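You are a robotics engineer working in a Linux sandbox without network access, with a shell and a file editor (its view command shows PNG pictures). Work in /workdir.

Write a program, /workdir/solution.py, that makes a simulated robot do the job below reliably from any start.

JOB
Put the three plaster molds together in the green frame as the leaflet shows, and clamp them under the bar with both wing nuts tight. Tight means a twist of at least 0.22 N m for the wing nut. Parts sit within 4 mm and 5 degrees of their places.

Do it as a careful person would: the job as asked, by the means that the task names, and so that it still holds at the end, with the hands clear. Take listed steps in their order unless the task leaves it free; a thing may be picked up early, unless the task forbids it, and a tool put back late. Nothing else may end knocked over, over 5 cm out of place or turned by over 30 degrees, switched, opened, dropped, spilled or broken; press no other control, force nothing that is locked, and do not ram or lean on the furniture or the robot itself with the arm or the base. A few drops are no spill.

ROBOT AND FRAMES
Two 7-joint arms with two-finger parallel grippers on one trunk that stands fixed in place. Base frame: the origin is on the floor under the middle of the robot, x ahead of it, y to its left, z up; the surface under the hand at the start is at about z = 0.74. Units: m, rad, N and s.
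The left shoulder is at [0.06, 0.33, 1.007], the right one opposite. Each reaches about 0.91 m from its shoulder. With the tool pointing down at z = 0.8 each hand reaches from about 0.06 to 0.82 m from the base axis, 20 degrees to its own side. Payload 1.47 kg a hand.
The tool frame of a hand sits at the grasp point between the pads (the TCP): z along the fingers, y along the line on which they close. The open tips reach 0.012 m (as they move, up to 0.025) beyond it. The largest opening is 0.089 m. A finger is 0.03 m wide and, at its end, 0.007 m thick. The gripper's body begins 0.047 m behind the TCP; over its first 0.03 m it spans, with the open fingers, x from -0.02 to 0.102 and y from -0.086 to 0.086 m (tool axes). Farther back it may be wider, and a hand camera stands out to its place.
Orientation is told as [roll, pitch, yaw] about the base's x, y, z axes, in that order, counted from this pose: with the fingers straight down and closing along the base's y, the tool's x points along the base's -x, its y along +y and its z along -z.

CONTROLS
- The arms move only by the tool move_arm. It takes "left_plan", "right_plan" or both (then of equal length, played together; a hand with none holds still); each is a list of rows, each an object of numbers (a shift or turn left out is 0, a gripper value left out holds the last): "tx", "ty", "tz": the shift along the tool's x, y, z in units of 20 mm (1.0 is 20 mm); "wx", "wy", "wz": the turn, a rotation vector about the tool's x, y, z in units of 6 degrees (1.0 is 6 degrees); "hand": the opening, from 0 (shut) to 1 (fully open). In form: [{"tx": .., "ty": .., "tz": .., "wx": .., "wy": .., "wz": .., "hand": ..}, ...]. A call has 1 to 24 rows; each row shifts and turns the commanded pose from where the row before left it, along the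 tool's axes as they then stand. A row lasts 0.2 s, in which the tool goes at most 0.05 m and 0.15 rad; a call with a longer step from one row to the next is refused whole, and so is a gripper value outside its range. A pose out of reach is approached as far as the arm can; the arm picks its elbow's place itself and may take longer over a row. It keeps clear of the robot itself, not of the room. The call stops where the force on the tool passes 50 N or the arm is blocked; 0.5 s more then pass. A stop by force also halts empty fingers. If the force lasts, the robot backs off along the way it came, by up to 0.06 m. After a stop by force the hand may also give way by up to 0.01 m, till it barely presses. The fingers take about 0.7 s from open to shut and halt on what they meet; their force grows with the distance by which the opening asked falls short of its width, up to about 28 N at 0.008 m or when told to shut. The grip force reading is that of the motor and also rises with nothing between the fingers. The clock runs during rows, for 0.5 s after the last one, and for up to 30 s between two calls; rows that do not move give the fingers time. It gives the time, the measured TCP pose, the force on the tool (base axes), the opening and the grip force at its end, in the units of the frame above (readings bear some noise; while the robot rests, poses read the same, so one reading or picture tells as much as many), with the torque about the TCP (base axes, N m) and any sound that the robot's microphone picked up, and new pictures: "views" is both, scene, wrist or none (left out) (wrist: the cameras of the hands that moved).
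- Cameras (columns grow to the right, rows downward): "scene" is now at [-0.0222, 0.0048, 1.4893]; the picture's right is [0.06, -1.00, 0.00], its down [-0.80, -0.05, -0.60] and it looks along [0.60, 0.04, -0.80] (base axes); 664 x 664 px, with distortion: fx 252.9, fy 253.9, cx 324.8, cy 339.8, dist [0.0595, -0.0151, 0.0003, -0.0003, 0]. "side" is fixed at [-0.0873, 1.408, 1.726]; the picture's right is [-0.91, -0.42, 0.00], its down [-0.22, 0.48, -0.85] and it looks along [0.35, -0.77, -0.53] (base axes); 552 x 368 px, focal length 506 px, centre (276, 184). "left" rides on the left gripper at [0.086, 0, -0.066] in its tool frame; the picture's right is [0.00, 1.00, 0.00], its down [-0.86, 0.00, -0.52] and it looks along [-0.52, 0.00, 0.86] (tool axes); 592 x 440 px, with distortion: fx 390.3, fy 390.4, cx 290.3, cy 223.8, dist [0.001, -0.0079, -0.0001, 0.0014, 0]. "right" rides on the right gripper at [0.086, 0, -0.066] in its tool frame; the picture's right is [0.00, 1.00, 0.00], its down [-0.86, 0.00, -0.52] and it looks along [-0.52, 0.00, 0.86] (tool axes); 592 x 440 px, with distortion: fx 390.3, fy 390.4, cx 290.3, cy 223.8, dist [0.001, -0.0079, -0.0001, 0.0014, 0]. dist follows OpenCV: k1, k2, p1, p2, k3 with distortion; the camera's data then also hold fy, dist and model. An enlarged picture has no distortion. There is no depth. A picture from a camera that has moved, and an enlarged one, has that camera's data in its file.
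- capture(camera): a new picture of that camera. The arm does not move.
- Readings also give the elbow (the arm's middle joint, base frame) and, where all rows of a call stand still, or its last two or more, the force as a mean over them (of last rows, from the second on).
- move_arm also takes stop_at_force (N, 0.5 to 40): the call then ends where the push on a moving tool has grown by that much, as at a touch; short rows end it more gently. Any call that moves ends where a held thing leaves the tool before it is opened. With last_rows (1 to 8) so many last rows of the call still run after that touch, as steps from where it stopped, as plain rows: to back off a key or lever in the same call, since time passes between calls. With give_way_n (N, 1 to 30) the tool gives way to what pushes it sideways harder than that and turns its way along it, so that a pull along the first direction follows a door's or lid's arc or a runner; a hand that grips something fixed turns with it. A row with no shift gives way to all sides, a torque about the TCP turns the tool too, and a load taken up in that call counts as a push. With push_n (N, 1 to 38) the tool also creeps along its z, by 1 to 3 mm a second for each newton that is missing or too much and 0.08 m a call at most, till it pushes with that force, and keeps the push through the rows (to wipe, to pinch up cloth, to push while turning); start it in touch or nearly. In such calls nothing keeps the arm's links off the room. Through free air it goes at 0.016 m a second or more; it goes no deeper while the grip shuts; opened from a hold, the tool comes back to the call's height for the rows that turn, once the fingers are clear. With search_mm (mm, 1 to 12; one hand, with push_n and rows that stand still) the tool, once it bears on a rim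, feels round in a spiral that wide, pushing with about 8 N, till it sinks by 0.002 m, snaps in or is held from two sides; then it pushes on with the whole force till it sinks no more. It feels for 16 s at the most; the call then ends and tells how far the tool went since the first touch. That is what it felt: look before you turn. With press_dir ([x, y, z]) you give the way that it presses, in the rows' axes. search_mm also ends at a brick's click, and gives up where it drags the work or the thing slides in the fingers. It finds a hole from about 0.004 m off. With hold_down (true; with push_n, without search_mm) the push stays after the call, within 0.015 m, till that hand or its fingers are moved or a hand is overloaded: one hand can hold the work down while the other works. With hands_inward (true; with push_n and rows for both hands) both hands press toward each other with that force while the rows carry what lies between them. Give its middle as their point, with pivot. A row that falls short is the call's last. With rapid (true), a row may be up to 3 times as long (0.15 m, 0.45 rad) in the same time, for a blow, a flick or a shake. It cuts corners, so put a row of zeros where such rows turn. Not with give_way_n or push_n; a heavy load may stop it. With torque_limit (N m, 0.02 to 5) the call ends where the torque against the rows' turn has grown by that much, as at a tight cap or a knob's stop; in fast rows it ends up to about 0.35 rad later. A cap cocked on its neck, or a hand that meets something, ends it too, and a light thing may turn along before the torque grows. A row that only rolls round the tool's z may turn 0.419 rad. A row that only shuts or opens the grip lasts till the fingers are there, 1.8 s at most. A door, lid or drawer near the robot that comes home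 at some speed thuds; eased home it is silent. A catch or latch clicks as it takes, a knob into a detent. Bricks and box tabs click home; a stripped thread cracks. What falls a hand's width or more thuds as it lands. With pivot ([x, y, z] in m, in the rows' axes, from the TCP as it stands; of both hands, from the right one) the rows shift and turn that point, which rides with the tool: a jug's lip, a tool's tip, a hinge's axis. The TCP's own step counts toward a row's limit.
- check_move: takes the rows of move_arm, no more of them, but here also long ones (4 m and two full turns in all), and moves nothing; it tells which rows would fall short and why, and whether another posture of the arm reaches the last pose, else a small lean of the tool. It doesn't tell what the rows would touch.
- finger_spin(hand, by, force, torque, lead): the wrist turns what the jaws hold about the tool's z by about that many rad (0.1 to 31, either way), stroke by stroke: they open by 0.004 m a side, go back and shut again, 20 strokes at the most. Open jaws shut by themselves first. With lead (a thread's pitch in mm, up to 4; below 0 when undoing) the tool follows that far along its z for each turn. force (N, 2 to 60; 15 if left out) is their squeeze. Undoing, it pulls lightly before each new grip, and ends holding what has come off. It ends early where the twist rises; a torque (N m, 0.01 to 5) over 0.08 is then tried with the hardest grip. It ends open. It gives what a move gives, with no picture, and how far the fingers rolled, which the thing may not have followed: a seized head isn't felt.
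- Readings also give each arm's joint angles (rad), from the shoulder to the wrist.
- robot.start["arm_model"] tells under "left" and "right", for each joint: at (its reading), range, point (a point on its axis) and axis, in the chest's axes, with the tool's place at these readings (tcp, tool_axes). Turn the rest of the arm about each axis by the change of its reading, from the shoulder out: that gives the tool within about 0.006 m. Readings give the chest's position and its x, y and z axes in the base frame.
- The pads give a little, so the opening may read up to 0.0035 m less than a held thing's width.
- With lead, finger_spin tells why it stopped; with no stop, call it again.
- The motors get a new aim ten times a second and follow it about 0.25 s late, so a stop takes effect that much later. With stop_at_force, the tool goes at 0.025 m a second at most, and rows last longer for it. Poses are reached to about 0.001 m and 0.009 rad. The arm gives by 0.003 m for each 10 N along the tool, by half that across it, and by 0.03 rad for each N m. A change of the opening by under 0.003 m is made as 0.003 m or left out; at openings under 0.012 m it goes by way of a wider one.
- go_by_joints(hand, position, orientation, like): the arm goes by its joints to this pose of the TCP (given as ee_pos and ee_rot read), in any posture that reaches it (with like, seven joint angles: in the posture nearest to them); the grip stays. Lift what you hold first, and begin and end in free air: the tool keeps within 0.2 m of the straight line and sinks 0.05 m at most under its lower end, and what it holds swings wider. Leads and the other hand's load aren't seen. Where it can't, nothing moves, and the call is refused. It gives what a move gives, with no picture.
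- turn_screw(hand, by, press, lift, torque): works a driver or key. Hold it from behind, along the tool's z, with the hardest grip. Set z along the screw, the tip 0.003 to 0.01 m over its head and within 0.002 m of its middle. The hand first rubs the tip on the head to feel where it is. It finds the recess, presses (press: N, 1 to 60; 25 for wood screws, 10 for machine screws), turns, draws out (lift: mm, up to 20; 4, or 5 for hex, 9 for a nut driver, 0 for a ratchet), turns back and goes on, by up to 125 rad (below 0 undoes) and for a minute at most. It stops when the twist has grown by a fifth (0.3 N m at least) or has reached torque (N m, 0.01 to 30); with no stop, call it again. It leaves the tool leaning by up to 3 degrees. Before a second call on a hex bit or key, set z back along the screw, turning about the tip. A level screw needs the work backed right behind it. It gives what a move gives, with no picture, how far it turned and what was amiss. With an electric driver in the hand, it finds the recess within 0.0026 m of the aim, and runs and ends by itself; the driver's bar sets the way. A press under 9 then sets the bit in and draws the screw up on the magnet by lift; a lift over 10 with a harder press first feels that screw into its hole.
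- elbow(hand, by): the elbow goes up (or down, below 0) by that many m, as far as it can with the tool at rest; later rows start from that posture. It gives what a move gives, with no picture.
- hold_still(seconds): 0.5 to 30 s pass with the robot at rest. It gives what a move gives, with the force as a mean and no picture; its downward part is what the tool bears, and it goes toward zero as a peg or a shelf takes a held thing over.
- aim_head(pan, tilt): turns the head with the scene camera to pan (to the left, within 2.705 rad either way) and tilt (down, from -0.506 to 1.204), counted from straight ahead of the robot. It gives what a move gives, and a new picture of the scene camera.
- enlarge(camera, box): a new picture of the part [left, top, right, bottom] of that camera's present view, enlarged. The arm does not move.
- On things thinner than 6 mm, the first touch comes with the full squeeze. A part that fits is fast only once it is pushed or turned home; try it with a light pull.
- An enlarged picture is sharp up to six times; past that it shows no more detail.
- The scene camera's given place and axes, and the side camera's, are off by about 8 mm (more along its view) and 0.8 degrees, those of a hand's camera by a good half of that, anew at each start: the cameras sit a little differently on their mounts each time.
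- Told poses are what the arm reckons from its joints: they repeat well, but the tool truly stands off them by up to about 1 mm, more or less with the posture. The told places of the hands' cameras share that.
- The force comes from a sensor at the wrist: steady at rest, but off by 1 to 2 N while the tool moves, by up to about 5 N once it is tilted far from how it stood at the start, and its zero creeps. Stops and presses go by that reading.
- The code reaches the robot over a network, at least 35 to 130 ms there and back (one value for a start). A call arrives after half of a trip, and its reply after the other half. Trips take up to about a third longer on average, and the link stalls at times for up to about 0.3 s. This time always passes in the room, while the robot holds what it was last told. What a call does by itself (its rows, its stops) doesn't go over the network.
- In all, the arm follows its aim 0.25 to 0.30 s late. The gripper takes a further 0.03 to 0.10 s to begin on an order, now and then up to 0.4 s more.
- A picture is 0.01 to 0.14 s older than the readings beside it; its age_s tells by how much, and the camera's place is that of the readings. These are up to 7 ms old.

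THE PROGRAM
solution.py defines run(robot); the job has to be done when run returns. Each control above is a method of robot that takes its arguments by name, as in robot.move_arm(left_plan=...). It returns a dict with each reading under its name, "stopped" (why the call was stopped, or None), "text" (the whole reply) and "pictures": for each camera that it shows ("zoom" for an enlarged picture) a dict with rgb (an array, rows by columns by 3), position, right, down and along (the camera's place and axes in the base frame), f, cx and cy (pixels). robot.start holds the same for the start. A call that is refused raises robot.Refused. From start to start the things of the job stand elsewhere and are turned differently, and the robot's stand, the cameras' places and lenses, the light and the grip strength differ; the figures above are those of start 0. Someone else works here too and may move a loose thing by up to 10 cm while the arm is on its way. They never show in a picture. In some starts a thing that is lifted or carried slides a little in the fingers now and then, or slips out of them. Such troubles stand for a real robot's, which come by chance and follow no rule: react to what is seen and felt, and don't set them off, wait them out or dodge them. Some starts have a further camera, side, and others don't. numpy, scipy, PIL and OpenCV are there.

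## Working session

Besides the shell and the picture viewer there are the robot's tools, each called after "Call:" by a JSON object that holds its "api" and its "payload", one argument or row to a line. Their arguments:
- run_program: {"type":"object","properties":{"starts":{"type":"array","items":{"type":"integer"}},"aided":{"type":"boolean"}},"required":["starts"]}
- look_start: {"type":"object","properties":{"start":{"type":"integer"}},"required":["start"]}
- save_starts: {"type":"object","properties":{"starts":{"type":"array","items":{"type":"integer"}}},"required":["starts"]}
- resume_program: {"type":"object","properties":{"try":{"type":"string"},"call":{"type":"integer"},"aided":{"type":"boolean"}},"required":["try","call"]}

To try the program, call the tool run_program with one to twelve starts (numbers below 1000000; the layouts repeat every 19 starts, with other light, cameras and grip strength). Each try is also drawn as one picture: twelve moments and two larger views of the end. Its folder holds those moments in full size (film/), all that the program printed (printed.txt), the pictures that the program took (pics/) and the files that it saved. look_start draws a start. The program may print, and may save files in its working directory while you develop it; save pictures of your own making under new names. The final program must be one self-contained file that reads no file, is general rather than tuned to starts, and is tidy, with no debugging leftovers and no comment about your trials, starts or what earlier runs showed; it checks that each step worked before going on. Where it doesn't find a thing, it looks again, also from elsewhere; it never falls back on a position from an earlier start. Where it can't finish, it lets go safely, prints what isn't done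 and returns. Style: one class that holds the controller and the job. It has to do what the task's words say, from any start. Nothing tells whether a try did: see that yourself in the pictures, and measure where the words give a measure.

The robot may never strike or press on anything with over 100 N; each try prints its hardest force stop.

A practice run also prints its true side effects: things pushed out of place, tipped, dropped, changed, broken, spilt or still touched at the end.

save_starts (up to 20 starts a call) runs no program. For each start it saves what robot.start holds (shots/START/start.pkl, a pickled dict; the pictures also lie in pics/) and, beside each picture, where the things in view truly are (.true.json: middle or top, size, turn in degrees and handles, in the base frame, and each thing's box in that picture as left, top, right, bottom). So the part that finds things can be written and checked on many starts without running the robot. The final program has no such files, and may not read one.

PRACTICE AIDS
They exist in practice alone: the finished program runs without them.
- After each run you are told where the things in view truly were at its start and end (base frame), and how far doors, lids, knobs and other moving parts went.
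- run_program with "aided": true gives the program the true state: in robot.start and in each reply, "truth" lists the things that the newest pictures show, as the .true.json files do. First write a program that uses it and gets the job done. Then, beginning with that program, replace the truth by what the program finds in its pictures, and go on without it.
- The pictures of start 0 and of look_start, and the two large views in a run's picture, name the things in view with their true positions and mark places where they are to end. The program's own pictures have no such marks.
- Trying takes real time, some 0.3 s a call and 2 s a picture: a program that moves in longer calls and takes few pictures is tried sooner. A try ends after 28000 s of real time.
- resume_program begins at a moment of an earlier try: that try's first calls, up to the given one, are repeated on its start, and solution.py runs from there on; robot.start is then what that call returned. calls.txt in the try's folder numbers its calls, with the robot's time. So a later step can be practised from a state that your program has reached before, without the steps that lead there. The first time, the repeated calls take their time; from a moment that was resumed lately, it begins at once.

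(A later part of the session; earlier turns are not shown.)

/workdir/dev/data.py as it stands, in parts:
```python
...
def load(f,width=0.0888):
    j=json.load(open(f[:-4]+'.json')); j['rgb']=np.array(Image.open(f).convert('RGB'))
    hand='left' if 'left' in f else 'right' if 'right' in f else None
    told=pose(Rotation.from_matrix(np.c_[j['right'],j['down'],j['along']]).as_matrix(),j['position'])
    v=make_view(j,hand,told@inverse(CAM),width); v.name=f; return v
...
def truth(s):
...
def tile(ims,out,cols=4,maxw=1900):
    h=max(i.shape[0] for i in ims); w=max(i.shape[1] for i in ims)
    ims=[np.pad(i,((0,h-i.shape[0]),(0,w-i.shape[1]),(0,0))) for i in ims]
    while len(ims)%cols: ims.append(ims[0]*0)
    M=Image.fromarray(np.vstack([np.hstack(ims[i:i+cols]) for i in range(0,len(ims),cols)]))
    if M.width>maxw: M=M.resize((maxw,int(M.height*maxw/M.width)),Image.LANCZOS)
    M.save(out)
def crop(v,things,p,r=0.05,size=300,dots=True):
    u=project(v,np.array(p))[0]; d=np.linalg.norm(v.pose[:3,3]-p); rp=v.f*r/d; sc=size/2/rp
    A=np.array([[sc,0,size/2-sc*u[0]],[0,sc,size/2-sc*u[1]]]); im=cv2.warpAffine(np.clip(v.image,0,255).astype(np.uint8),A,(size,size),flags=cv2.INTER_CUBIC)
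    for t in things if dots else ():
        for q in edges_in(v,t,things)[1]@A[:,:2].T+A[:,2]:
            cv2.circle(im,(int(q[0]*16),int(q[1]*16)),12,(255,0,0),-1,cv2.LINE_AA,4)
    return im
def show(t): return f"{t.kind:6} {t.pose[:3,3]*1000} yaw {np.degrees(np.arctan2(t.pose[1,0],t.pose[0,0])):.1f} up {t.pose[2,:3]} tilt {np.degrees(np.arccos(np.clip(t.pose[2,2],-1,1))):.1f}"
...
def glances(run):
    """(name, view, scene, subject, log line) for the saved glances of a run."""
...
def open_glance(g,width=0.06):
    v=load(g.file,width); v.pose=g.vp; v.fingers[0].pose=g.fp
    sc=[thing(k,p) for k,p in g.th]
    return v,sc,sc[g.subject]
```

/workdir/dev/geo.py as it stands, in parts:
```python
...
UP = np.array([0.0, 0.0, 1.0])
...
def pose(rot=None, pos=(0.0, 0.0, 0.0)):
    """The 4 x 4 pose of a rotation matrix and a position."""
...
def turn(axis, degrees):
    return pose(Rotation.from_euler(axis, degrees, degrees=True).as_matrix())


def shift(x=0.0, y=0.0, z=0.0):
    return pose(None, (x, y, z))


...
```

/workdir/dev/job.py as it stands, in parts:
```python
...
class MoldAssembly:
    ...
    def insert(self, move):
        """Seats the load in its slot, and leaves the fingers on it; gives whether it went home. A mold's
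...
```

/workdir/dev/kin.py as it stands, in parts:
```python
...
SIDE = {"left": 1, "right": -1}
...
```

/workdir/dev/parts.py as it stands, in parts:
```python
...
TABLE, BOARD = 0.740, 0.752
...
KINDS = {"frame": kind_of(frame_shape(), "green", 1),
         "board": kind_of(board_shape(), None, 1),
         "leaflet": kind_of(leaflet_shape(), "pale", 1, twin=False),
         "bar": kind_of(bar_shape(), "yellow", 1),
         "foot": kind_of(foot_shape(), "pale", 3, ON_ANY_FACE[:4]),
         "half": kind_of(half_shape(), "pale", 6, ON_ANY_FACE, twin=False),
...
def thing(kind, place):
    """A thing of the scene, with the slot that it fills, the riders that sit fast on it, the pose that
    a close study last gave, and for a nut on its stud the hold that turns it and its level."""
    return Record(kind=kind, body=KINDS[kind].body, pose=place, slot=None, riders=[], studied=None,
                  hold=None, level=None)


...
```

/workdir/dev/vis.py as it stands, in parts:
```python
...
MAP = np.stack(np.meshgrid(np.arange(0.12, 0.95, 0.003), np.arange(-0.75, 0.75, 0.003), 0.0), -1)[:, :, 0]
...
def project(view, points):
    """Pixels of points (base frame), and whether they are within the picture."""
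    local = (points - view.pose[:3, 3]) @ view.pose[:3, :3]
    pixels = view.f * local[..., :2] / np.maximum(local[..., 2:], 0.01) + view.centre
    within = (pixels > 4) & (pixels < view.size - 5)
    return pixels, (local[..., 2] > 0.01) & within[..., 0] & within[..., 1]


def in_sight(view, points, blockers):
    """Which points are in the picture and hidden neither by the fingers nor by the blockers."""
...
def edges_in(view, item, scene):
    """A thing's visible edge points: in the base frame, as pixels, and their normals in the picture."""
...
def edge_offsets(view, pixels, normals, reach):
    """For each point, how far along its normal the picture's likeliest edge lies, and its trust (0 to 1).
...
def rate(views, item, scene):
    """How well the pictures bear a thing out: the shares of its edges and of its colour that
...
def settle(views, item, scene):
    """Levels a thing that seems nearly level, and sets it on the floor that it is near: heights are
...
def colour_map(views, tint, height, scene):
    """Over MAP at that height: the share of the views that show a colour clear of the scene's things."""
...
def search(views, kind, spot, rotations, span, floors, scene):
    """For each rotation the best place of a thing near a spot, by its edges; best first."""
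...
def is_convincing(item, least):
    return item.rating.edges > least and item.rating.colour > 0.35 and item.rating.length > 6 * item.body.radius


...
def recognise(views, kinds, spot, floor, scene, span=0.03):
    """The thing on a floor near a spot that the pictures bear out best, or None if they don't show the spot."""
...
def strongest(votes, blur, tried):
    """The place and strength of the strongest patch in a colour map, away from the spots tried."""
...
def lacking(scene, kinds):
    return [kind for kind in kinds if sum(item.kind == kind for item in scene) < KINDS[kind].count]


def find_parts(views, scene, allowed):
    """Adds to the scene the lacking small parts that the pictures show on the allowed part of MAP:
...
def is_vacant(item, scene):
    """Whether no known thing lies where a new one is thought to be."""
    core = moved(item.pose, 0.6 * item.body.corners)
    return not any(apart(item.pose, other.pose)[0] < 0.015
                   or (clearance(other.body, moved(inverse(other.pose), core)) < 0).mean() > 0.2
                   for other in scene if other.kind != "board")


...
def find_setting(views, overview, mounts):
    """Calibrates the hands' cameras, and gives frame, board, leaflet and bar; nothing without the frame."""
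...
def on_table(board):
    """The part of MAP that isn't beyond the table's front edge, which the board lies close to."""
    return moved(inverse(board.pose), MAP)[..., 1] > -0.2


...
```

```bash
cd /workdir; grep -v "elbow\|  off" runs/037_start109/log.txt | cut -c1-190 | head -90
```

```text
SURVEY t 16.8
mounts {'left': array([ 2.7, -2.7,  3.5,  2.3, -6.2,  0.1]), 'right': array([ 1.2, -2. , -6.1,  1.6,  4.4,  2.7])}
    frame [559.3, 50.8, 752.0] yaw -90.0 tilt 0.0
    board [499.3, 51.7, 752.0] yaw -89.9 tilt 0.0
    leaflet [840.9, 92.4, 741.0] yaw -87.7 tilt 0.0
    bar [439.3, 50.8, 761.0] yaw -90.0 tilt 0.0
    collar [434.1, -372.9, 758.0] yaw 73.1 tilt 9.0 R0.75/0.97/1.93
    collar [580.7, -271.9, 764.0] yaw 0.3 tilt 0.0 R0.86/0.81/2.08
    collar [499.5, -285.0, 764.0] yaw 90.1 tilt 0.0 R0.77/0.81/2.05
    foot [687.0, 379.3, 758.2] yaw 155.7 tilt 10.8 R0.67/0.97/4.24
    foot [499.2, 386.9, 763.0] yaw 90.1 tilt 0.0 R0.70/1.00/3.34
    half [639.9, -166.2, 785.0] yaw 85.9 tilt 0.0 R0.71/0.94/2.75
    foot [374.8, 433.7, 763.0] yaw 88.9 tilt 0.0 R0.71/0.99/2.23
    half [384.0, 290.7, 785.0] yaw 109.3 tilt 0.0 R0.78/0.95/2.73
    half [499.6, -189.8, 785.0] yaw 89.6 tilt 0.0 R0.64/0.96/2.56
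    half [499.2, 291.5, 785.0] yaw -89.9 tilt 0.0 R0.71/0.96/2.83
    half [622.5, 267.2, 785.0] yaw 113.3 tilt 0.0 R0.60/0.92/2.69
    half [351.8, 79.6, 785.0] yaw 19.9 tilt 0.0 R0.73/0.89/3.58
MOVE foot [499.2, 386.9, 763.0] yaw 90.1 tilt 0.0 left final 1.3 w 0.052  lean 0 0 to [0.559 0.051 0.773] t 82.1
  glance  foot [498.1, 386.1, 763.0] yaw 90.0 tilt 0.0 e0.95 c1.00 l0.79 moved [-1.  -0.7  0.   0.   0.  -0. ] dz 0.9
  saved g001
  depths [-7.0, -7.0, -7.0]
  width 0.052 0.052 [-0.3  0.1 -0.1]
  frame 0.66 0.66 frame [559.2, 50.6, 752.0] yaw -90.0 tilt 0.0
  glance held foot [557.8, 51.0, 788.1] yaw 89.8 tilt 0.5 e0.91 c0.99 l0.58 moved [-1.4  0.5  0.3  0.1  0.7 -0. ] dz 1.5
  saved g002
  poised [-0.   0.3  0.7 -0.1  0.1 -0.2]
  stop stopped in row 9 (left hand): force [-0.5  0.1 -0.4] [0.02 0.01 0.  ]
  height [-0.6  0.   1.3 -0.1  0.1  0.1]
  frame 0.47 0.56 frame [558.4, 49.5, 752.0] yaw -90.0 tilt 0.0
  glance  foot [559.5, 50.8, 773.0] yaw 90.0 tilt 0.0 e0.95 c1.00 l0.74 moved [ 0.9  0.2 -1.3  0.1 -0.1 -0.1] dz 1.3
  saved g003
  misfit [1.7 0.  0. ]
MOVE foot [687.0, 379.3, 758.2] yaw 155.7 tilt 10.8 left final 3.3 w 0.052  lean 15 15 to [ 0.558 -0.038  0.773] t 146.7
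  glance  foot [685.7, 378.2, 758.9] yaw 155.4 tilt 10.9 e0.95 c1.00 l0.74 moved [-1.2 -1.   0.6 -1.3  0.  -0.1] dz 1.5
  saved g004
  depths [-12.2, -12.2, -12.2]
  width 0.052 0.052 [ 0.3  0.9 -1.4]
  frame 0.45 0.57 frame [560.2, 50.3, 752.0] yaw -90.0 tilt 0.0
  glance held foot [557.4, -37.8, 788.5] yaw 90.3 tilt 0.5 e0.90 c1.00 l0.71 moved [-1.1  0.2  1.2  0.2 -0.5  0.4] dz 2.2
  saved g005
  poised [ 0.3  0.2  0.  -0.3  0.1 -0.1]
  stop stopped in row 10 (left hand): force [-0.4 -0.1  0.1] [-0.01  0.01  0.01]
  height [-0.5  0.2  0.7 -0.4 -0.1  0. ]
  frame 0.45 0.45 frame [560.5, 50.1, 752.0] yaw -90.1 tilt 0.0
  glance  foot [560.2, -37.3, 773.0] yaw 90.0 tilt 0.0 e0.94 c1.00 l0.79 moved [ 0.5  0.3 -0.8  0.4  0.1 -0.1] dz 1.2
  saved g006
  misfit [0.5 0.  0.1]
MOVE foot [374.8, 433.7, 763.0] yaw 88.9 tilt 0.0 left final 3.0 w 0.052  lean 15 15 to [0.561 0.138 0.773] t 178.7
  glance  foot [373.6, 433.0, 763.0] yaw 88.8 tilt 0.0 e0.92 c1.00 l0.79 moved [-1.2 -0.6  0.  -0.   0.  -0.1] dz 0.6
  saved g007
  depths [-10.0, -10.0, -10.0]
  width 0.052 0.052 [ 0.6 -0.2 -0.4]
  frame 0.29 0.57 frame [558.4, 48.1, 752.0] yaw -90.1 tilt 0.0
  glance held foot [560.5, 138.7, 788.5] yaw 90.0 tilt 0.1 e0.81 c1.00 l0.64 moved [-0.4  0.4  0.  -0.   0.2  0.1] dz 0.7
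  saved g008
  poised [ 0.7 -0.2  0.  -0.1 -0.   0.1]
  stop stopped in row 6 (left hand): force [-0.5  0.   0.9] [ 0.04 -0.05 -0.02]
  height [-0.  -0.2  5.4 -0.2  0.3  0.1]
  stop stopped in row 6 (left hand): force [-1.4 -0.6  2.5] [ 0.02  0.   -0.06]
  height [ 0.2 -0.4  5.6  0.2  0.2 -0.1]
  frame 0.5 0.5 frame [558.2, 47.3, 752.0] yaw -90.0 tilt 0.0
  glance held foot [557.6, 136.7, 784.6] yaw 89.7 tilt 0.4 e0.83 c1.00 l0.64 moved [-0.9 -0.2  0.1 -0.  -0.1 -0.1] dz 1.1
  saved g009
  poised [-0.2 -0.1 -0.5  0.1 -0.4 -0.2]
  stop stopped in row 6 (left hand): force [-0.4 -0.3  1. ] [ 0.01 -0.04 -0.02]
  height [ 0.1 -0.   5.5 -0.2  0.1 -0.3]
  stop stopped in row 6 (left hand): force [-0.4 -0.4  0.9] [ 0.05 -0.03 -0.02]
  height [ 0.2 -0.1  5.5 -0.1 -0.   0.1]
  frame 0.55 0.55 frame [558.1, 47.1, 752.0] yaw -90.1 tilt 0.0
  glance held foot [559.0, 135.9, 785.1] yaw 90.1 tilt 0.4 e0.82 c1.00 l0.64 moved [ 0.8 -0.1  0.  -0.1  0.2  0. ] dz 0.8
  saved g010
  poised [-0.1 -0.2  0.2 -0.1 -0.4  0.2]
  stop stopped in row 7 (left hand): force [-0.6 -0.5  0.9] [ 0.05 -0.05 -0.03]
  height [0.5 0.2 5.6 0.4 0.1 0.2]
  stop stopped in row 7 (left hand): force [-0.8 -0.5  0.8] [ 0.04 -0.04 -0.04]
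  height [ 0.4 -0.   5.3 -0.2  0.1 -0.3]
  frame 0.58 0.58 frame [558.2, 47.2, 752.0] yaw -90.1 tilt 0.0
  glance held foot [556.0, 135.2, 784.7] yaw 90.1 tilt 0.4 e0.82 c1.00 l0.64 moved [-0.   0.1  0.   0.   0.  -0. ] dz 0.9
  saved g011
  poised [ 0.1 -0.1  0.4 -0.2 -0.3  0.2]
  stop stopped in row 7 (left hand): force [-0.4 -0.3  0.8] [ 0.04 -0.06 -0.02]
  height [ 0.4 -0.2  5.8  0.3  0.2 -0.3]
  stop stopped in row 7 (left hand): force [-0.5 -0.4  0.5] [ 0.1  -0.09 -0.01]
  height [ 0.5 -0.1  5.8 -0.1  0.1  0.2]
  frame 0.58 0.58 frame [558.1, 47.3, 752.0] yaw -90.1 tilt 0.0
  glance held foot [559.0, 135.2, 784.9] yaw 90.1 tilt 0.3 e0.83 c1.00 l0.64 moved [-0.   0.3  0.  -0.  -0.1 -0. ] dz 0.8
  saved g012
  poised [ 0.   0.1 -0.2  0.2 -0.   0.1]
  stop stopped in row 6 (left hand): force [-0.2 -0.4  0.9] [ 0.03  0.   -0.01]
```

```bash
cd /workdir; cp dev/final_backup_2.py solution.py; ls runs/037_start105/pics | head -30 | tr '\n' ' '; echo; ls runs/037_start109/pics | head -30 | tr '\n' ' '; echo; cat dev/data.py; cat dev/b3.py; ls dev; ls shots 2>/dev/null | tr '\n' ' '; df -h /workdir | tail -1
```

```text
000_left.json 000_left.png 000_right.json 000_right.png 000_scene.json 000_scene.png 000_side.json 000_side.png 010_scene.json 010_scene.png 015_left.json 015_left.png 018_left.json 018_left.png 020_left.json 020_left.png 024_left.json 024_left.png 027_left.json 027_left.png 029_left.json 029_left.png 037_right.json 037_right.png 040_right.json 040_right.png 042_right.json 042_right.png 045_right.json 045_right.png 
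000_left.json 000_left.png 000_right.json 000_right.png 000_scene.json 000_scene.png 000_side.json 000_side.png 009_scene.json 009_scene.png 014_left.json 014_left.png 017_left.json 017_left.png 019_left.json 019_left.png 022_left.json 022_left.png 024_left.json 024_left.png 027_left.json 027_left.png 034_right.json 034_right.png 037_right.json 037_right.png 039_right.json 039_right.png 042_right.json 042_right.png 
import sys,json,glob,pickle,time
sys.path.insert(0,'/workdir/dev')
from vis import *
from kin import *
from PIL import Image
cv2.setNumThreads(1)
np.set_printoptions(suppress=True,precision=2,linewidth=160)
CAM=pose(Rotation.from_matrix(np.array([[0,1,0],[-0.8561,0,-0.5167],[-0.5167,0,0.8561]]).T).as_matrix(),(0.086,0,-0.066))
def load(f,width=0.0888):
    j=json.load(open(f[:-4]+'.json')); j['rgb']=np.array(Image.open(f).convert('RGB'))
    hand='left' if 'left' in f else 'right' if 'right' in f else None
    told=pose(Rotation.from_matrix(np.c_[j['right'],j['down'],j['along']]).as_matrix(),j['position'])
    v=make_view(j,hand,told@inverse(CAM),width); v.name=f; return v
RUNS={int(d.split('start')[1]):d for d in glob.glob('/workdir/runs/01[012]_start*')}
def survey(s): return [load(f) for f in sorted(glob.glob(RUNS[s]+'/pics/*.png')) if '/000_' not in f and 'scene' not in f]
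KIND={'mold frame':'frame','clamp bar':'bar','mold foot':'foot','mold half':'half','mold collar':'collar','wing nut':'nut'}
def truth(s):
    th={}
    for c in ['scene','left','right','side']:
        try: d=json.load(open(f'/workdir/shots/{s%19}/pics/000_{c}.true.json'))
        except: continue
        for t in d['things']: th[(t['name'],tuple(t['centre']))]=t
    out=[(KIND[t['name']],np.array(t['centre']),t['yaw'],t['tilt']) for t in th.values() if t['name'] in KIND]
    bar=[o for o in out if o[0]=='bar'][0]
    return [o for o in out if o[0]!='frame']+[('frame',bar[1]+(0.12,0,-0.009),-90,0)]
def overlay(v,things,sc=1,col=(255,0,0)):
    im=cv2.resize(np.clip(v.image,0,255).astype(np.uint8),None,fx=sc,fy=sc,interpolation=cv2.INTER_CUBIC)
    for t in things:
        for u in (edges_in(v,t,things)[1]+0.5)*sc-0.5:
            cv2.circle(im,(int(u[0]*16),int(u[1]*16)),10,col,-1,cv2.LINE_AA,4)
    return im
def tile(ims,out,cols=4,maxw=1900):
    h=max(i.shape[0] for i in ims); w=max(i.shape[1] for i in ims)
    ims=[np.pad(i,((0,h-i.shape[0]),(0,w-i.shape[1]),(0,0))) for i in ims]
    while len(ims)%cols: ims.append(ims[0]*0)
    M=Image.fromarray(np.vstack([np.hstack(ims[i:i+cols]) for i in range(0,len(ims),cols)]))
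    if M.width>maxw: M=M.resize((maxw,int(M.height*maxw/M.width)),Image.LANCZOS)
    M.save(out)
def crop(v,things,p,r=0.05,size=300,dots=True):
    u=project(v,np.array(p))[0]; d=np.linalg.norm(v.pose[:3,3]-p); rp=v.f*r/d; sc=size/2/rp
    A=np.array([[sc,0,size/2-sc*u[0]],[0,sc,size/2-sc*u[1]]]); im=cv2.warpAffine(np.clip(v.image,0,255).astype(np.uint8),A,(size,size),flags=cv2.INTER_CUBIC)
    for t in things if dots else ():
        for q in edges_in(v,t,things)[1]@A[:,:2].T+A[:,2]:
            cv2.circle(im,(int(q[0]*16),int(q[1]*16)),12,(255,0,0),-1,cv2.LINE_AA,4)
    return im
def show(t): return f"{t.kind:6} {t.pose[:3,3]*1000} yaw {np.degrees(np.arctan2(t.pose[1,0],t.pose[0,0])):.1f} up {t.pose[2,:3]} tilt {np.degrees(np.arccos(np.clip(t.pose[2,2],-1,1))):.1f}"
import builtins
builtins.LOG=lambda *a: None
builtins.SAVE=lambda *a: None
builtins.show=show
import re
def glances(run):
    """(name, view, scene, subject, log line) for the saved glances of a run."""
    pics=[(f[:-5]+'.png',json.load(open(f))) for f in glob.glob(run+'/pics/*.json') if re.search(r'_(left|right)\.json',f)]
    pics.sort(key=lambda p:int(p[0].split('/')[-1].split('_')[0]))
    L=open(run+'/log.txt').read().split('\n'); out={}; k=0
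    for i,l in enumerate(L):
        if l.startswith('  saved'):
            n=l.split()[1]; told,vp,fp,th=pickle.load(open(f'{run}/{n}.pkl','rb'))
            while np.linalg.norm(np.array(pics[k][1]['position'])-told[:3,3])>1e-4: k+=1
            line=[x for x in L[max(0,i-4):i] if x.startswith('  glance')][-1]; p=np.array(eval(re.search(r'\[.*?\]',line).group()))/1000
            out[n]=Record(file=pics[k][0],vp=vp,fp=fp,th=th,subject=int(np.argmin([np.linalg.norm(q[:3,3]-p) for _,q in th])),line=line); k+=1
    return out
def open_glance(g,width=0.06):
    v=load(g.file,width); v.pose=g.vp; v.fingers[0].pose=g.fp
    sc=[thing(k,p) for k,p in g.th]
    return v,sc,sc[g.subject]
from data import *
run=sys.argv[1]; G=glances(run); ims=[]
r=float(sys.argv[2])
for n in sys.argv[3:]:
    v,sc,it=open_glance(G['g%03d'%int(n)])
    ims.append(np.vstack([crop(v,sc,it.pose[:3,3],r,310,False),crop(v,sc,it.pose[:3,3],r,310)]))
tile(ims,'/tmp/m2.png',6)
b3.py
bak1
bak2
base.py
build.py
collect.py
data.py
dbg.py
dimfit.py
edge_test.py
elg
final_backup_1.py
final_backup_2.py
geo.py
job.py
kin.py
lg
meas.py
mkwarm.py
models.py
mont.py
parts.py
plan.py
py
t1.py
vis.py
vis_old.py
warm_test.py
x_reach.py
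x_track.py
0 1 10 11 12 13 14 15 16 17 18 2 3 4 5 6 7 8 9 /dev/vda        252G  5.1G   77G   7% /
```

View /workdir/runs/037_start109/g009.jpg

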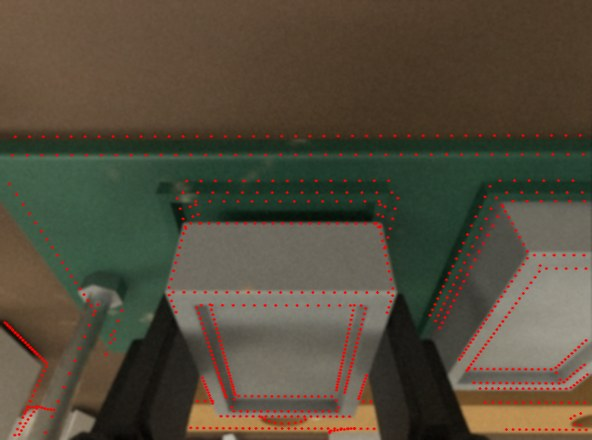

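```bash
cd /workdir/dev; cat py; ls /tmp/*.py | tr '\n' ' '; cat > sv.py <<'EOF'
from data import *
import os
def survey_views(run):
    fs=sorted(glob.glob(run+'/pics/*.png'),key=lambda f:int(f.split('/')[-1].split('_')[0]))
    fs=[f for f in fs if '/000_' not in f]
    ov=load(fs[0]); views=[]
    for f in fs[1:]:
        if 'scene' in f: break
        if views and views[-1].hand=='right' and 'left' in f: break
        if sum(v.hand=='right' for v in views)==6: break
        views.append(load(f))
    return ov,views
def setting(run):
    ov,views=survey_views(run); mounts={h:np.eye(4) for h in SIDE}
    scene=find_setting(views,ov,mounts)
    return views,scene,mounts
def start_of(run): return int(run.split('start')[1])
EOF
cat > /tmp/a1.py <<'EOF'
import sys; sys.path.insert(0,'/workdir/dev')
from sv import *
ims=[]
for run in sys.argv[1:]:
    views,scene,mounts=setting('/workdir/runs/'+run)
    find_parts(views,scene,on_table(scene[1]))
    T=[t for t in truth(start_of(run)) if t[0]=='nut']
    others=[t for t in scene if t.kind!='nut']
    cm=cv2.GaussianBlur(colour_map(views,'pale',BOARD+0.008,others),(0,0),0.008/0.003)
    for _,c,yaw,tilt in T:
        near=np.linalg.norm(MAP[...,:2]-c[:2],axis=2)<0.015
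        it=recognise(views,['nut'],c*(1,1,0)+(0,0,0.76),BOARD,others)
        print(run,c,yaw,tilt,'colour',cm[near].max().round(2),show(it),vars(it.rating))
        vs=[v for v in views if in_sight(v,c[None],others)[0]]
        vs=sorted(vs,key=lambda v: np.linalg.norm(project(v,c)[0]-v.centre+(0,40)))[:4]
        for v in vs:
            ims.append(crop(v,[it],c,0.04,200,False))
        for v in vs:
            w=Record(**vars(v)); w.image=np.dstack([v.tints['pale'],v.tints['pink'],v.tints['yellow']]).astype(np.float32)
            ims.append(crop(w,[it],c,0.04,200,False))
tile(ims,'/tmp/m2.png',8)
EOF
time ./py /tmp/a1.py 037_start105 037_start109
```

```text
#!/bin/bash
export OMP_NUM_THREADS=1 OPENBLAS_NUM_THREADS=1 PYTHONPATH=/workdir/dev:$PYTHONPATH
exec python "$@"
/tmp/a.py /tmp/b.py /tmp/b2.py /tmp/b3.py /tmp/b4.py /tmp/c.py /tmp/cal.py /tmp/d.py /tmp/e.py /tmp/e1.py /tmp/e2.py /tmp/e3.py /tmp/e30.py /tmp/e31.py /tmp/e32.py /tmp/e33.py /tmp/e34.py /tmp/e4.py /tmp/e5.py /tmp/e6.py /tmp/e7.py /tmp/ed1.py /tmp/f.py /tmp/f1.py /tmp/fd.py /tmp/g.py /tmp/h.py /tmp/h1.py /tmp/h2.py /tmp/h3.py /tmp/h4.py /tmp/hd.py /tmp/i.py /tmp/j.py /tmp/job_before.py /tmp/k.py /tmp/k2.py /tmp/n1.py /tmp/n2.py /tmp/n3.py /tmp/n4.py /tmp/nr.py /tmp/p.py /tmp/r1.py /tmp/t.py /tmp/t10.py /tmp/t11.py /tmp/t12.py /tmp/t13.py /tmp/t14.py /tmp/t2.py /tmp/t9.py /tmp/top.py /tmp/unused.py /tmp/vis_before.py /tmp/w1.py /tmp/w2.py /tmp/w3.py /tmp/w4.py /tmp/w5.py /tmp/w6.py /tmp/z.py 037_start105 [0.36 0.12 0.76] 132.0 119 colour 0.64 nut    [365.04 115.63 759.17] yaw 131.1 up [ 0.01  0.88 -0.47] tilt 117.9 {'edges': np.float64(0.6884918251212349), 'colour': np.float64(0.9322585330428469), 'length': 1.2135}
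037_start105 [ 0.34 -0.16  0.76] -179.0 141 colour 0.59 nut    [ 341.52 -162.78  759.23] yaw -179.5 up [-0.31  0.59 -0.75] tilt 138.3 {'edges': np.float64(0.5957855907268017), 'colour': np.float64(0.7886161288662448), 'length': 1.1415}
037_start109 [0.34 0.19 0.76] 116.0 119 colour 0.68 nut    [340.9  194.16 760.48] yaw 115.8 up [ 0.    0.86 -0.5 ] tilt 120.1 {'edges': np.float64(0.6896865548713177), 'colour': np.float64(0.9647728795390594), 'length': 1.3155000000000001}
037_start109 [ 0.44 -0.17  0.76] -137.0 119 colour 0.64 nut    [ 437.64 -171.13  760.99] yaw -136.9 up [-0.01  0.78 -0.63] tilt 128.9 {'edges': np.float64(0.5891251457012332), 'colour': np.float64(0.8859606023383833), 'length': 1.2915}
real	4m37.980s
user	4m35.926s
sys	0m1.788s
```

```bash
cd /workdir/dev; cat > /tmp/a2.py <<'EOF'
import sys; sys.path.insert(0,'/workdir/dev')
from sv import *
import re
ims=[]
for run in sys.argv[1:]:
    t0=time.time()
    views,scene,mounts=setting('/workdir/runs/'+run)
    print('setting',time.time()-t0)
    for kinds,h in ((('collar',),0.013),(('foot','half'),0.023)):
        tried=[]
        while lacking(scene,kinds) and len(tried)<3:
            spot,s=strongest(colour_map(views,KINDS[kinds[0]].tint,BOARD+h,scene)*on_table(scene[1]),0.013,tried)
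            it=recognise(views,lacking(scene,kinds),spot+(BOARD+h)*UP,BOARD,scene)
            if it and is_convincing(it,0.55) and is_vacant(it,scene): settle(views,it,scene); scene.append(it)
            else: tried.append(spot)
    print('parts',time.time()-t0,len(scene))
    pickle.dump((mounts,[(t.kind,t.pose) for t in scene]),open('/tmp/%s.pkl'%run,'wb'))
    cm=colour_map(views,'pale',BOARD+0.008,scene)*on_table(scene[1])
    tried=[]
    for k in range(10):
        spot,s=strongest(cm,0.008,tried); tried.append(spot); print('  ',spot[:2].round(3),round(float(s),2),end=';')
    print()
    im=(np.dstack([cm]*3).clip(0,1)*255).astype(np.uint8)
    for _,c,_,_ in [t for t in truth(start_of(run)) if t[0]=='nut']:
        cv2.circle(im,(int((c[0]-0.12)/0.003),int((c[1]+0.75)/0.003)),10,(255,0,0),1)
    ims.append(np.ascontiguousarray(im.transpose(1,0,2)[::-1,::-1]))
    ims.append(cv2.resize(np.clip(views[3].image,0,255).astype(np.uint8),(373,277)))
    ims.append(cv2.resize(np.dstack([views[3].tints[k] for k in ('pale','pink','yellow')]),(373,277)))
tile(ims,'/tmp/m2.png',3)
EOF
time ./py /tmp/a2.py 037_start105 037_start109
```

```text
setting 6.481941223144531
parts 22.088155269622803 16
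   [0.36 0.11] 0.64;   [ 0.34 -0.17] 0.59;   [ 0.68 -0.09] 0.27;   [ 0.67 -0.13] 0.22;   [ 0.62 -0.63] 0.2;   [0.37 0.45] 0.18;   [ 0.68 -0.23] 0.15;   [ 0.67 -0.19] 0.14;   [ 0.63 -0.6 ] 0.11;   [ 0.67 -0.06] 0.11;
setting 5.08835506439209
parts 91.16431832313538 15
   [0.75 0.27] 0.96;   [0.76 0.1 ] 0.95;   [0.75 0.24] 0.93;   [0.78 0.28] 0.9;   [0.79 0.25] 0.87;   [0.74 0.2 ] 0.85;   [ 0.76 -0.11] 0.82;   [0.79 0.11] 0.8;   [0.34 0.09] 0.8;   [0.74 0.14] 0.75;
real	1m55.043s
user	1m54.283s
sys	0m0.720s
```

View /tmp/m2.png

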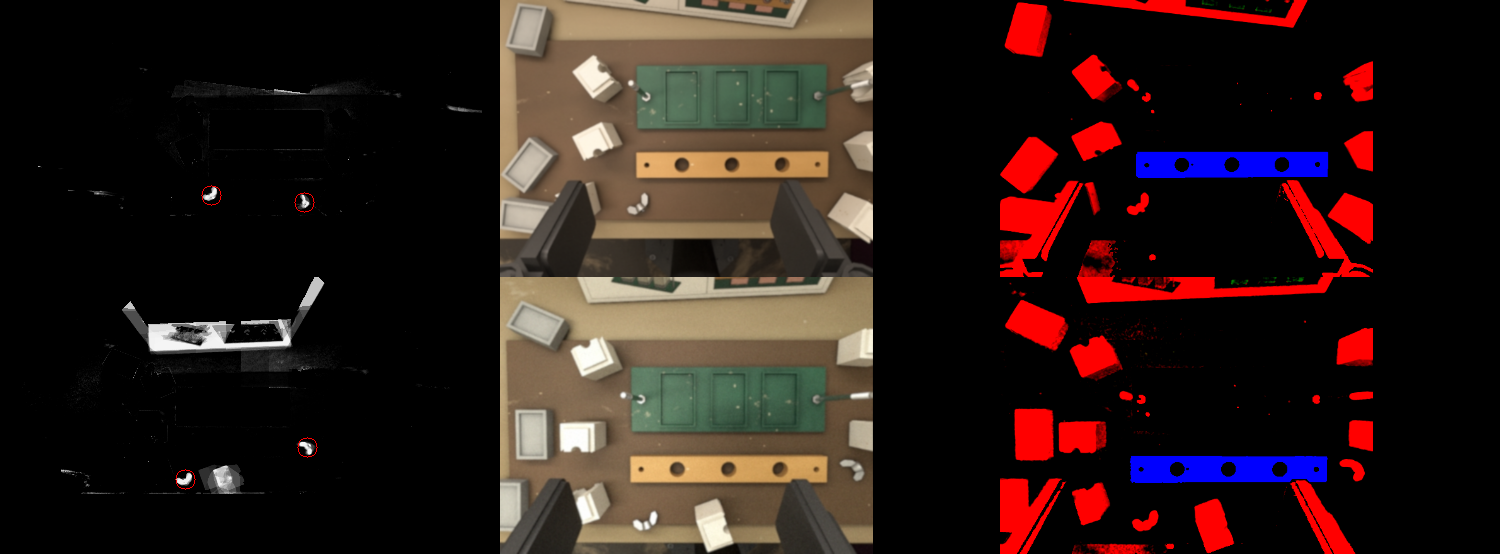

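```bash
cd /workdir/dev; cat > /tmp/a3.py <<'EOF'
import sys; sys.path.insert(0,'/workdir/dev')
from sv import *
run='037_start105'
ov,views=survey_views('/workdir/runs/'+run)
mounts,th=pickle.load(open('/tmp/%s.pkl'%run,'rb'))
for v in views: v.pose=v.told@mounts[v.hand]
scene=[thing(k,p) for k,p in th]
cm=colour_map(views,'pale',BOARD+0.008,scene)*on_table(scene[1])
spot,s=strongest(cm,0.008,[np.array([0.36,0.11])]); print(spot)
for d in ((0,0),(0.003,0),(0,0.004),(-0.003,-0.003)):
    t0=time.time()
    it=recognise(views,['nut'],spot+(*d,BOARD+0.008),BOARD,scene)
    print(show(it),{k:round(float(x),2) for k,x in vars(it.rating).items()},is_vacant(it,scene),round(time.time()-t0,1))
c=np.array([0.342,-0.163,0.757])
vs=[v for v in views if in_sight(v,c[None],scene)[0]]
vs=sorted(vs,key=lambda v: np.linalg.norm(project(v,c)[0]-v.centre+(0,40)))[:6]
tile([crop(v,[it],c,0.035,220,False) for v in vs]+[crop(v,[it],c,0.035,220) for v in vs],'/tmp/m2.png',len(vs))
EOF
./py /tmp/a3.py; python - <<'EOF'
import glob,re,collections
D=collections.defaultdict(list)
for f in sorted(glob.glob('/workdir/runs/0[23]*/log.txt')):
    s=int(f.split('start')[1].split('/')[0])
    m=re.search(r'leaflet \[(.*?), (.*?), .*?\] yaw (\S+)',open(f).read())
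    if m: D[s%19].append('%d:%d,%d,%d'%(s,*[float(x) for x in m.groups()]))
for k in sorted(D): print(k,' '.join(dict.fromkeys(D[k])))
EOF
```

```text
[ 0.34 -0.17  0.  ]
nut    [ 341.58 -162.76  759.95] yaw 179.2 up [-0.24  0.63 -0.74] tilt 137.3 {'edges': 0.54, 'colour': 0.8, 'length': 1.14} True 3.1
nut    [ 341.58 -162.74  759.96] yaw 179.1 up [-0.24  0.63 -0.73] tilt 137.2 {'edges': 0.54, 'colour': 0.8, 'length': 1.14} True 2.8
nut    [ 341.91 -162.61  759.57] yaw 179.8 up [-0.28  0.61 -0.74] tilt 137.8 {'edges': 0.54, 'colour': 0.78, 'length': 1.15} True 2.8
nut    [ 341.59 -162.77  759.92] yaw 179.4 up [-0.25  0.63 -0.74] tilt 137.4 {'edges': 0.55, 'colour': 0.8, 'length': 1.14} True 2.7
0 38:755,26,-85 57:749,25,-86 76:758,24,-85
1 39:687,-65,-75 58:688,-63,-75 77:689,-67,-77
2 40:649,73,-106 59:652,74,-104 78:655,74,-104
3 41:611,39,-87 60:612,38,-86
4 42:603,-59,-89 61:570,-60,-90
5 43:737,46,-77 62:741,44,-76 62:739,47,-77
6 44:704,59,-82 44:700,61,-84 44:701,59,-84 63:704,57,-83
7 45:645,-12,-90 64:645,-13,-90
8 46:710,69,-86 46:711,69,-86 46:711,70,-86 65:717,70,-84
9 47:682,62,-98 47:682,61,-98 66:681,61,-97
10 48:716,46,-95 48:717,46,-95 67:717,44,-97 86:715,46,-97 105:716,47,-97
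11 49:621,32,-82 68:622,30,-82
12 50:636,-15,-84 69:636,-15,-84
13 51:693,-32,-78 70:698,-28,-76
14 52:751,86,-84 71:743,87,-86 109:840,92,-87
15 53:626,58,-92 72:625,59,-94 91:622,57,-92
16 54:685,-4,-96 73:685,-2,-97
17 55:661,-74,-85 74:665,-77,-84
18 56:714,-6,-83 75:711,-8,-84 75:711,-7,-84
```

View /tmp/m2.png

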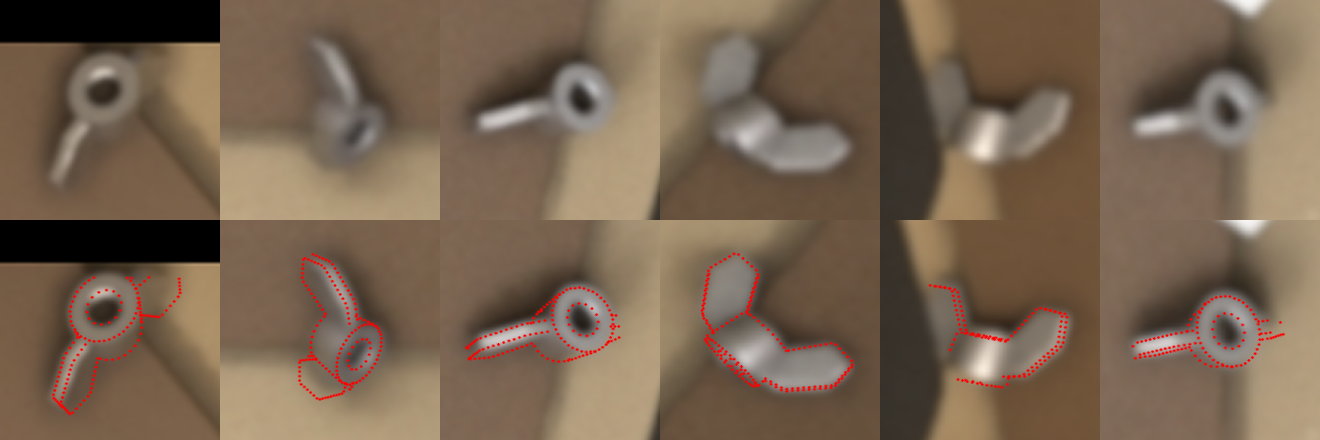

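```bash
cd /workdir/dev; cat > /tmp/a4.py <<'EOF'
import sys; sys.path.insert(0,'/workdir/dev')
from sv import *
import vis
orig=vis.recognise
def rec(views,kinds,spot,floor,scene,span=0.03):
    t0=time.time(); it=orig(views,kinds,spot,floor,scene,span)
    print('  rec',kinds,spot.round(3),it and (it.kind,(it.pose[:3,3]*1000).round(),{k:round(float(x),2) for k,x in vars(it.rating).items()},is_vacant(it,scene)),round(time.time()-t0,1),flush=True)
    return it
vis.recognise=rec
for run in sys.argv[1:]:
    views,scene,mounts=setting('/workdir/runs/'+run)
    print(len(views))
    vis.find_parts(views,scene,on_table(scene[1]))
    print([t.kind for t in scene])
EOF
./py /tmp/a4.py 037_start105 | tail -22 | cut -c1-190
```

```text
  rec ['nut'] [0.36 0.11 0.76] ('nut', array([365., 116., 759.]), {'edges': 0.69, 'colour': 0.93, 'length': 1.21}, True) 0.7
  rec ['nut'] [ 0.34 -0.17  0.76] ('nut', array([ 342., -162.,  760.]), {'edges': 0.43, 'colour': 0.63, 'length': 1.28}, True) 2.4
  rec ['nut'] [ 0.68 -0.09  0.76] ('nut', array([711., -69., 751.]), {'edges': 0.4, 'colour': 0.86, 'length': 0.72}, False) 3.0
  rec ['nut'] [ 0.67 -0.13  0.76] ('nut', array([ 701., -151.,  750.]), {'edges': 0.42, 'colour': 0.86, 'length': 0.79}, False) 4.3
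  rec ['nut'] [ 0.62 -0.63  0.76] ('nut', array([ 621., -664.,  758.]), {'edges': 0.41, 'colour': 0.19, 'length': 0.25}, True) 1.1
  rec ['nut'] [ 0.34 -0.17  0.76] ('nut', array([ 342., -162.,  760.]), {'edges': 0.43, 'colour': 0.63, 'length': 1.28}, True) 3.5
  rec ['nut'] [ 0.68 -0.09  0.76] ('nut', array([ 698., -105.,  766.]), {'edges': 0.37, 'colour': 0.71, 'length': 1.0}, True) 3.8
  rec ['nut'] [ 0.67 -0.13  0.76] ('nut', array([ 701., -151.,  750.]), {'edges': 0.42, 'colour': 0.86, 'length': 0.79}, False) 2.7
  rec ['nut'] [ 0.62 -0.63  0.76] ('nut', array([ 621., -664.,  758.]), {'edges': 0.41, 'colour': 0.19, 'length': 0.25}, True) 0.9
  rec ['nut'] [ 0.34 -0.17  0.76] ('nut', array([ 342., -162.,  760.]), {'edges': 0.43, 'colour': 0.63, 'length': 1.28}, True) 3.1
  rec ['nut'] [ 0.56 -0.2   0.76] None 0.0
  rec ['nut'] [0.56 0.1  0.76] None 0.0
  rec ['nut'] [ 0.68 -0.09  0.76] ('nut', array([711., -69., 751.]), {'edges': 0.39, 'colour': 0.86, 'length': 0.72}, False) 3.0
  rec ['nut'] [0.56 0.1  0.79] ('nut', array([535., 120., 769.]), {'edges': 0.36, 'colour': 0.03, 'length': 1.07}, True) 2.9
  rec ['nut'] [ 0.56 -0.21  0.79] ('nut', array([ 576., -173.,  774.]), {'edges': 0.37, 'colour': 0.03, 'length': 1.02}, True) 2.4
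  rec ['nut'] [ 0.56 -0.2   0.85] ('nut', array([ 557., -202.,  845.]), {'edges': 0.28, 'colour': 0.27, 'length': 1.02}, True) 3.0
  rec ['nut'] [0.56 0.1  0.85] ('nut', array([556., 105., 846.]), {'edges': 0.32, 'colour': 0.35, 'length': 0.75}, True) 4.3
  rec ['nut'] [ 0.56 -0.2   0.87] None 0.0
  rec ['nut'] [0.56 0.1  0.87] None 0.0
  rec ['nut'] [ 0.56 -0.2   0.89] ('nut', array([ 553., -189.,  886.]), {'edges': 0.28, 'colour': 0.32, 'length': 1.15}, True) 3.5
  rec ['nut'] [0.56 0.1  0.89] ('nut', array([567., 114., 892.]), {'edges': 0.29, 'colour': 0.49, 'length': 1.14}, True) 3.4
['frame', 'board', 'leaflet', 'bar', 'collar', 'collar', 'collar', 'foot', 'foot', 'foot', 'half', 'half', 'half', 'half', 'half', 'half', 'nut']
```

```bash
cd /workdir; python - <<'EOF'
import json,glob,re,numpy as np
d=json.load(open('/workdir/shots/0/pics/000_scene.true.json'))
print([k for k in d]); print({t['name'] for t in d['things']})
for t in d['things']:
    if t['name'] in('mold frame','mold board'): print(t)
print(sorted(set(re.sub(r'\d+','',f.split('/')[-1]) for f in glob.glob('runs/036_start100/*'))))
for f in sorted(glob.glob('runs/029*/log.txt')+glob.glob('runs/03[0-37]*/log.txt')):
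    L=open(f).read()
    m=re.search(r'    frame \[(.*?), (.*?), ',L)
    if not m: continue
    p0=np.array([float(x) for x in m.groups()]); nom=np.round(p0/10)*10
    F=np.array([[float(x) for x in g] for g in re.findall(r'  frame ([\d.]+) ([\d.]+) frame \[(.*?), (.*?), .*?yaw (\S+)',L)])
    e=F[:,2:4]-nom
    print(f[5:-8],'survey',(p0-nom).round(1),'n',len(F),'share %.2f min %.2f'%(np.median(F[:,1]),F[:,1].min()),'far',int((F[:,1]>F[:,0]+0.01).sum()),'mean',e.mean(0).round(1),'sd',e.std(0).round(1),'max',np.abs(e).max(0).round(1),'last',e[-4:].mean(0).round(1))
EOF
```

```text
['time_s', 'things']
{'mold collar', 'wing nut', 'mold half', 'mold foot', 'clamp bar', 'mold board'}
{'name': 'mold board', 'centre': [0.55, 0.05, 0.746], 'size': [0.78, 0.33, 0.012], 'yaw': -90.0, 'tilt': 0, 'foot_top_z': [0.74, 0.752], 'box': [203, 295, 438, 378]}
['calls.txt', 'film', 'film.png', 'pics', 'printed.txt', 'solution.py']
029_start50 survey [-0.2 -0.2] n 64 share 0.67 min 0.08 far 4 mean [ 0.1 -5.1] sd [11.4 26.5] max [ 64.8 182.9] last [ 0.3 -0.7]
029_start51 survey [-1.1 -1. ] n 69 share 0.69 min 0.47 far 9 mean [-0.9 -0.9] sd [0.8 0.7] max [2.4 3. ] last [-1.4 -2. ]
029_start52 survey [-0.3  0.8] n 55 share 0.65 min 0.48 far 7 mean [0.9 0.7] sd [0.7 0.8] max [4.1 3.7] last [0.8 1.1]
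029_start53 survey [0.4 0.5] n 93 share 0.69 min 0.48 far 8 mean [0.7 0.7] sd [0.5 0.7] max [3.2 3.8] last [0.6 1.1]
029_start54 survey [-0.4  0.7] n 60 share 0.69 min 0.40 far 4 mean [-0.7  1.2] sd [0.5 0.5] max [1.6 2. ] last [-0.6  1.7]
029_start55 survey [ 1.1 -0.1] n 95 share 0.74 min 0.29 far 12 mean [ 1.  -0.2] sd [1.3 0.5] max [3.6 1.1] last [ 1.4 -0.7]
029_start56 survey [-0.4 -0.2] n 59 share 0.67 min 0.55 far 5 mean [-0.1 -0.8] sd [0.7 0.3] max [1.2 1.6] last [ 0.2 -1.1]
029_start86 survey [-0.8  0.5] n 55 share 0.68 min 0.51 far 6 mean [0.2 0.7] sd [0.4 0.3] max [1.3 1.6] last [0.3 0.8]
030_start69 survey [ 0.1 -0.4] n 94 share 0.65 min 0.17 far 10 mean [ 0.7 -0.1] sd [0.7 0.7] max [2.3 1.4] last [1.3 0. ]
030_start70 survey [-1.4  0.2] n 61 share 0.65 min 0.52 far 3 mean [-1. -0.] sd [0.4 0.6] max [2.  1.8] last [-1.5 -0.4]
030_start72 survey [1.2 0.9] n 62 share 0.70 min 0.51 far 7 mean [1.3 0.5] sd [0.6 0.9] max [2.6 2. ] last [2.3 1.2]
030_start74 survey [-1.  -0.7] n 52 share 0.72 min 0.46 far 7 mean [-0.2 -1. ] sd [0.9 0.7] max [2.3 2.2] last [-0.8 -1.5]
031_start57 survey [0.5 0.3] n 48 share 0.70 min 0.54 far 4 mean [1.2 0.5] sd [0.5 0.4] max [2.3 1.1] last [2.1 0.5]
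031_start58 survey [-0.8 -0.3] n 53 share 0.66 min 0.47 far 1 mean [-0.4 -0.4] sd [0.4 0.2] max [1.4 0.9] last [-1.1 -0.5]
031_start59 survey [-0.7  0.6] n 63 share 0.69 min 0.53 far 5 mean [-0.1  1.3] sd [0.4 0.5] max [0.9 3.8] last [-0.1  1.5]
031_start60 survey [-0.2  0.1] n 59 share 0.69 min 0.54 far 3 mean [0.2 0.1] sd [0.3 0.4] max [1.4 1.7] last [0.5 0. ]
031_start61 survey [-0.3  0.5] n 57 share 0.69 min 0.55 far 3 mean [-0.2  0.2] sd [0.5 0.4] max [1.5 1.1] last [-0.8  0.6]
031_start91 survey [-0.6 -1.3] n 64 share 0.69 min 0.56 far 14 mean [-0.3 -0.2] sd [0.7 0.9] max [1.9 2.1] last [-0.5 -1.1]
032_start62 survey [0.6 1.2] n 57 share 0.68 min 0.49 far 8 mean [1.1 0.8] sd [0.8 0.4] max [2.3 1.6] last [0.9 1.2]
032_start63 survey [0.7 0.2] n 47 share 0.67 min 0.47 far 2 mean [ 1.3 -0.2] sd [0.5 0.6] max [2.7 1.5] last [2.5 0.2]
032_start64 survey [-0.3  0.2] n 81 share 0.68 min 0.47 far 7 mean [-0.7  0.3] sd [0.9 0.5] max [3.2 1.5] last [-2.7  0.1]
032_start65 survey [-2.   0.7] n 56 share 0.64 min 0.14 far 6 mean [-6.5  1.9] sd [42.2  8.9] max [319.3  67.9] last [-0.7  0.7]
032_start66 survey [-1.5 -0.1] n 63 share 0.64 min 0.38 far 9 mean [-1.4  0.3] sd [1.  0.6] max [3.5 1.7] last [-2.7  0.2]
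032_start68 survey [1.  0.3] n 55 share 0.68 min 0.51 far 4 mean [ 1.4 -0.1] sd [0.6 0.6] max [2.5 1.3] last [ 2.  -0.3]
032_start71 survey [0.5 1.3] n 55 share 0.66 min 0.52 far 7 mean [1.8 1.1] sd [0.6 0.7] max [3.  2.9] last [2.3 2.5]
032_start73 survey [-1.2  0.9] n 55 share 0.67 min 0.46 far 10 mean [-0.9  0.8] sd [0.5 1. ] max [1.9 4.6] last [-1.7  0. ]
032_start75 survey [-1.   0.5] n 72 share 0.65 min 0.20 far 5 mean [-0.5 -1.6] sd [ 0.5 13.9] max [  2.1 118.1] last [-1.8 -0.5]
032_start76 survey [0.1 0. ] n 51 share 0.70 min 0.54 far 1 mean [1.2 0.1] sd [0.5 0.3] max [2.4 0.8] last [ 2.1 -0. ]
032_start77 survey [0.3 0.5] n 48 share 0.69 min 0.59 far 12 mean [0.1 0.3] sd [1.4 0.5] max [2.3 1.6] last [-0.8  0.7]
032_start78 survey [-0.9  0.3] n 57 share 0.69 min 0.49 far 2 mean [-0.3  0.3] sd [0.4 0.5] max [1.3 1.4] last [-0.4  0.2]
033_start62 survey [0.5 1.1] n 61 share 0.70 min 0.49 far 8 mean [1.1 0.9] sd [0.8 0.5] max [2.6 2. ] last [1.8 1.2]
033_start64 survey [-0.3  0.2] n 64 share 0.68 min 0.45 far 1 mean [-0.6  0.3] sd [0.5 0.5] max [2.  1.6] last [-1.7  0.4]
033_start75 survey [-1.   0.7] n 54 share 0.68 min 0.55 far 8 mean [-1.1  0.8] sd [0.5 0.9] max [2.4 1.9] last [-2.2  0.7]
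037_start105 survey [ 0.4 -0.6] n 42 share 0.65 min 0.55 far 5 mean [ 0.9 -0.4] sd [0.5 0.4] max [1.6 1.1] last [ 0.9 -0.7]
037_start109 survey [-0.7  0.8] n 93 share 0.54 min 0.07 far 19 mean [-2.9 -5.4] sd [13.5 37.2] max [ 93.6 232. ] last [-0.3 -0.4]
```

```bash
cd /workdir/dev; cat > /tmp/a5.py <<'EOF'
from data import *
G=glances('/workdir/runs/037_start109'); ims=[]
for n in ('g003','g008'):
    v,sc,it=open_glance(G[n])
    fr=sc[0]; fr.pose=shift(0.5593,0.0508,BOARD)@turn('z',-90)
    print(n,v.image.mean((0,1)),vars(rate([v],fr,sc)))
    im=(np.clip(v.image/110,0,1)**0.8*255).astype(np.uint8)
    im=cv2.resize(im,None,fx=1.5,fy=1.5,interpolation=cv2.INTER_CUBIC)
    pts,px,nr=edges_in(v,fr,sc); off,tr=edge_offsets(v,px,nr,5)
    for u,o,t,n_ in zip(px,off,tr,nr):
        q=(u+0.5)*1.5-0.5; cv2.circle(im,(int(q[0]*16),int(q[1]*16)),16,(255,0,0) if t>0.1 else (0,0,255),-1,cv2.LINE_AA,4)
    ims.append(im)
tile(ims,'/tmp/m2.png',2)
EOF
./py /tmp/a5.py
```

```text
g003 [87.98 87.37 65.69] {'edges': np.float64(0.44581900425816956), 'colour': np.float64(0.9368341559457345), 'length': 2.904}
g008 [83.11 79.67 63.06] {'edges': np.float64(0.4260640248508055), 'colour': np.float64(0.7703913693991652), 'length': 0.992}
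```

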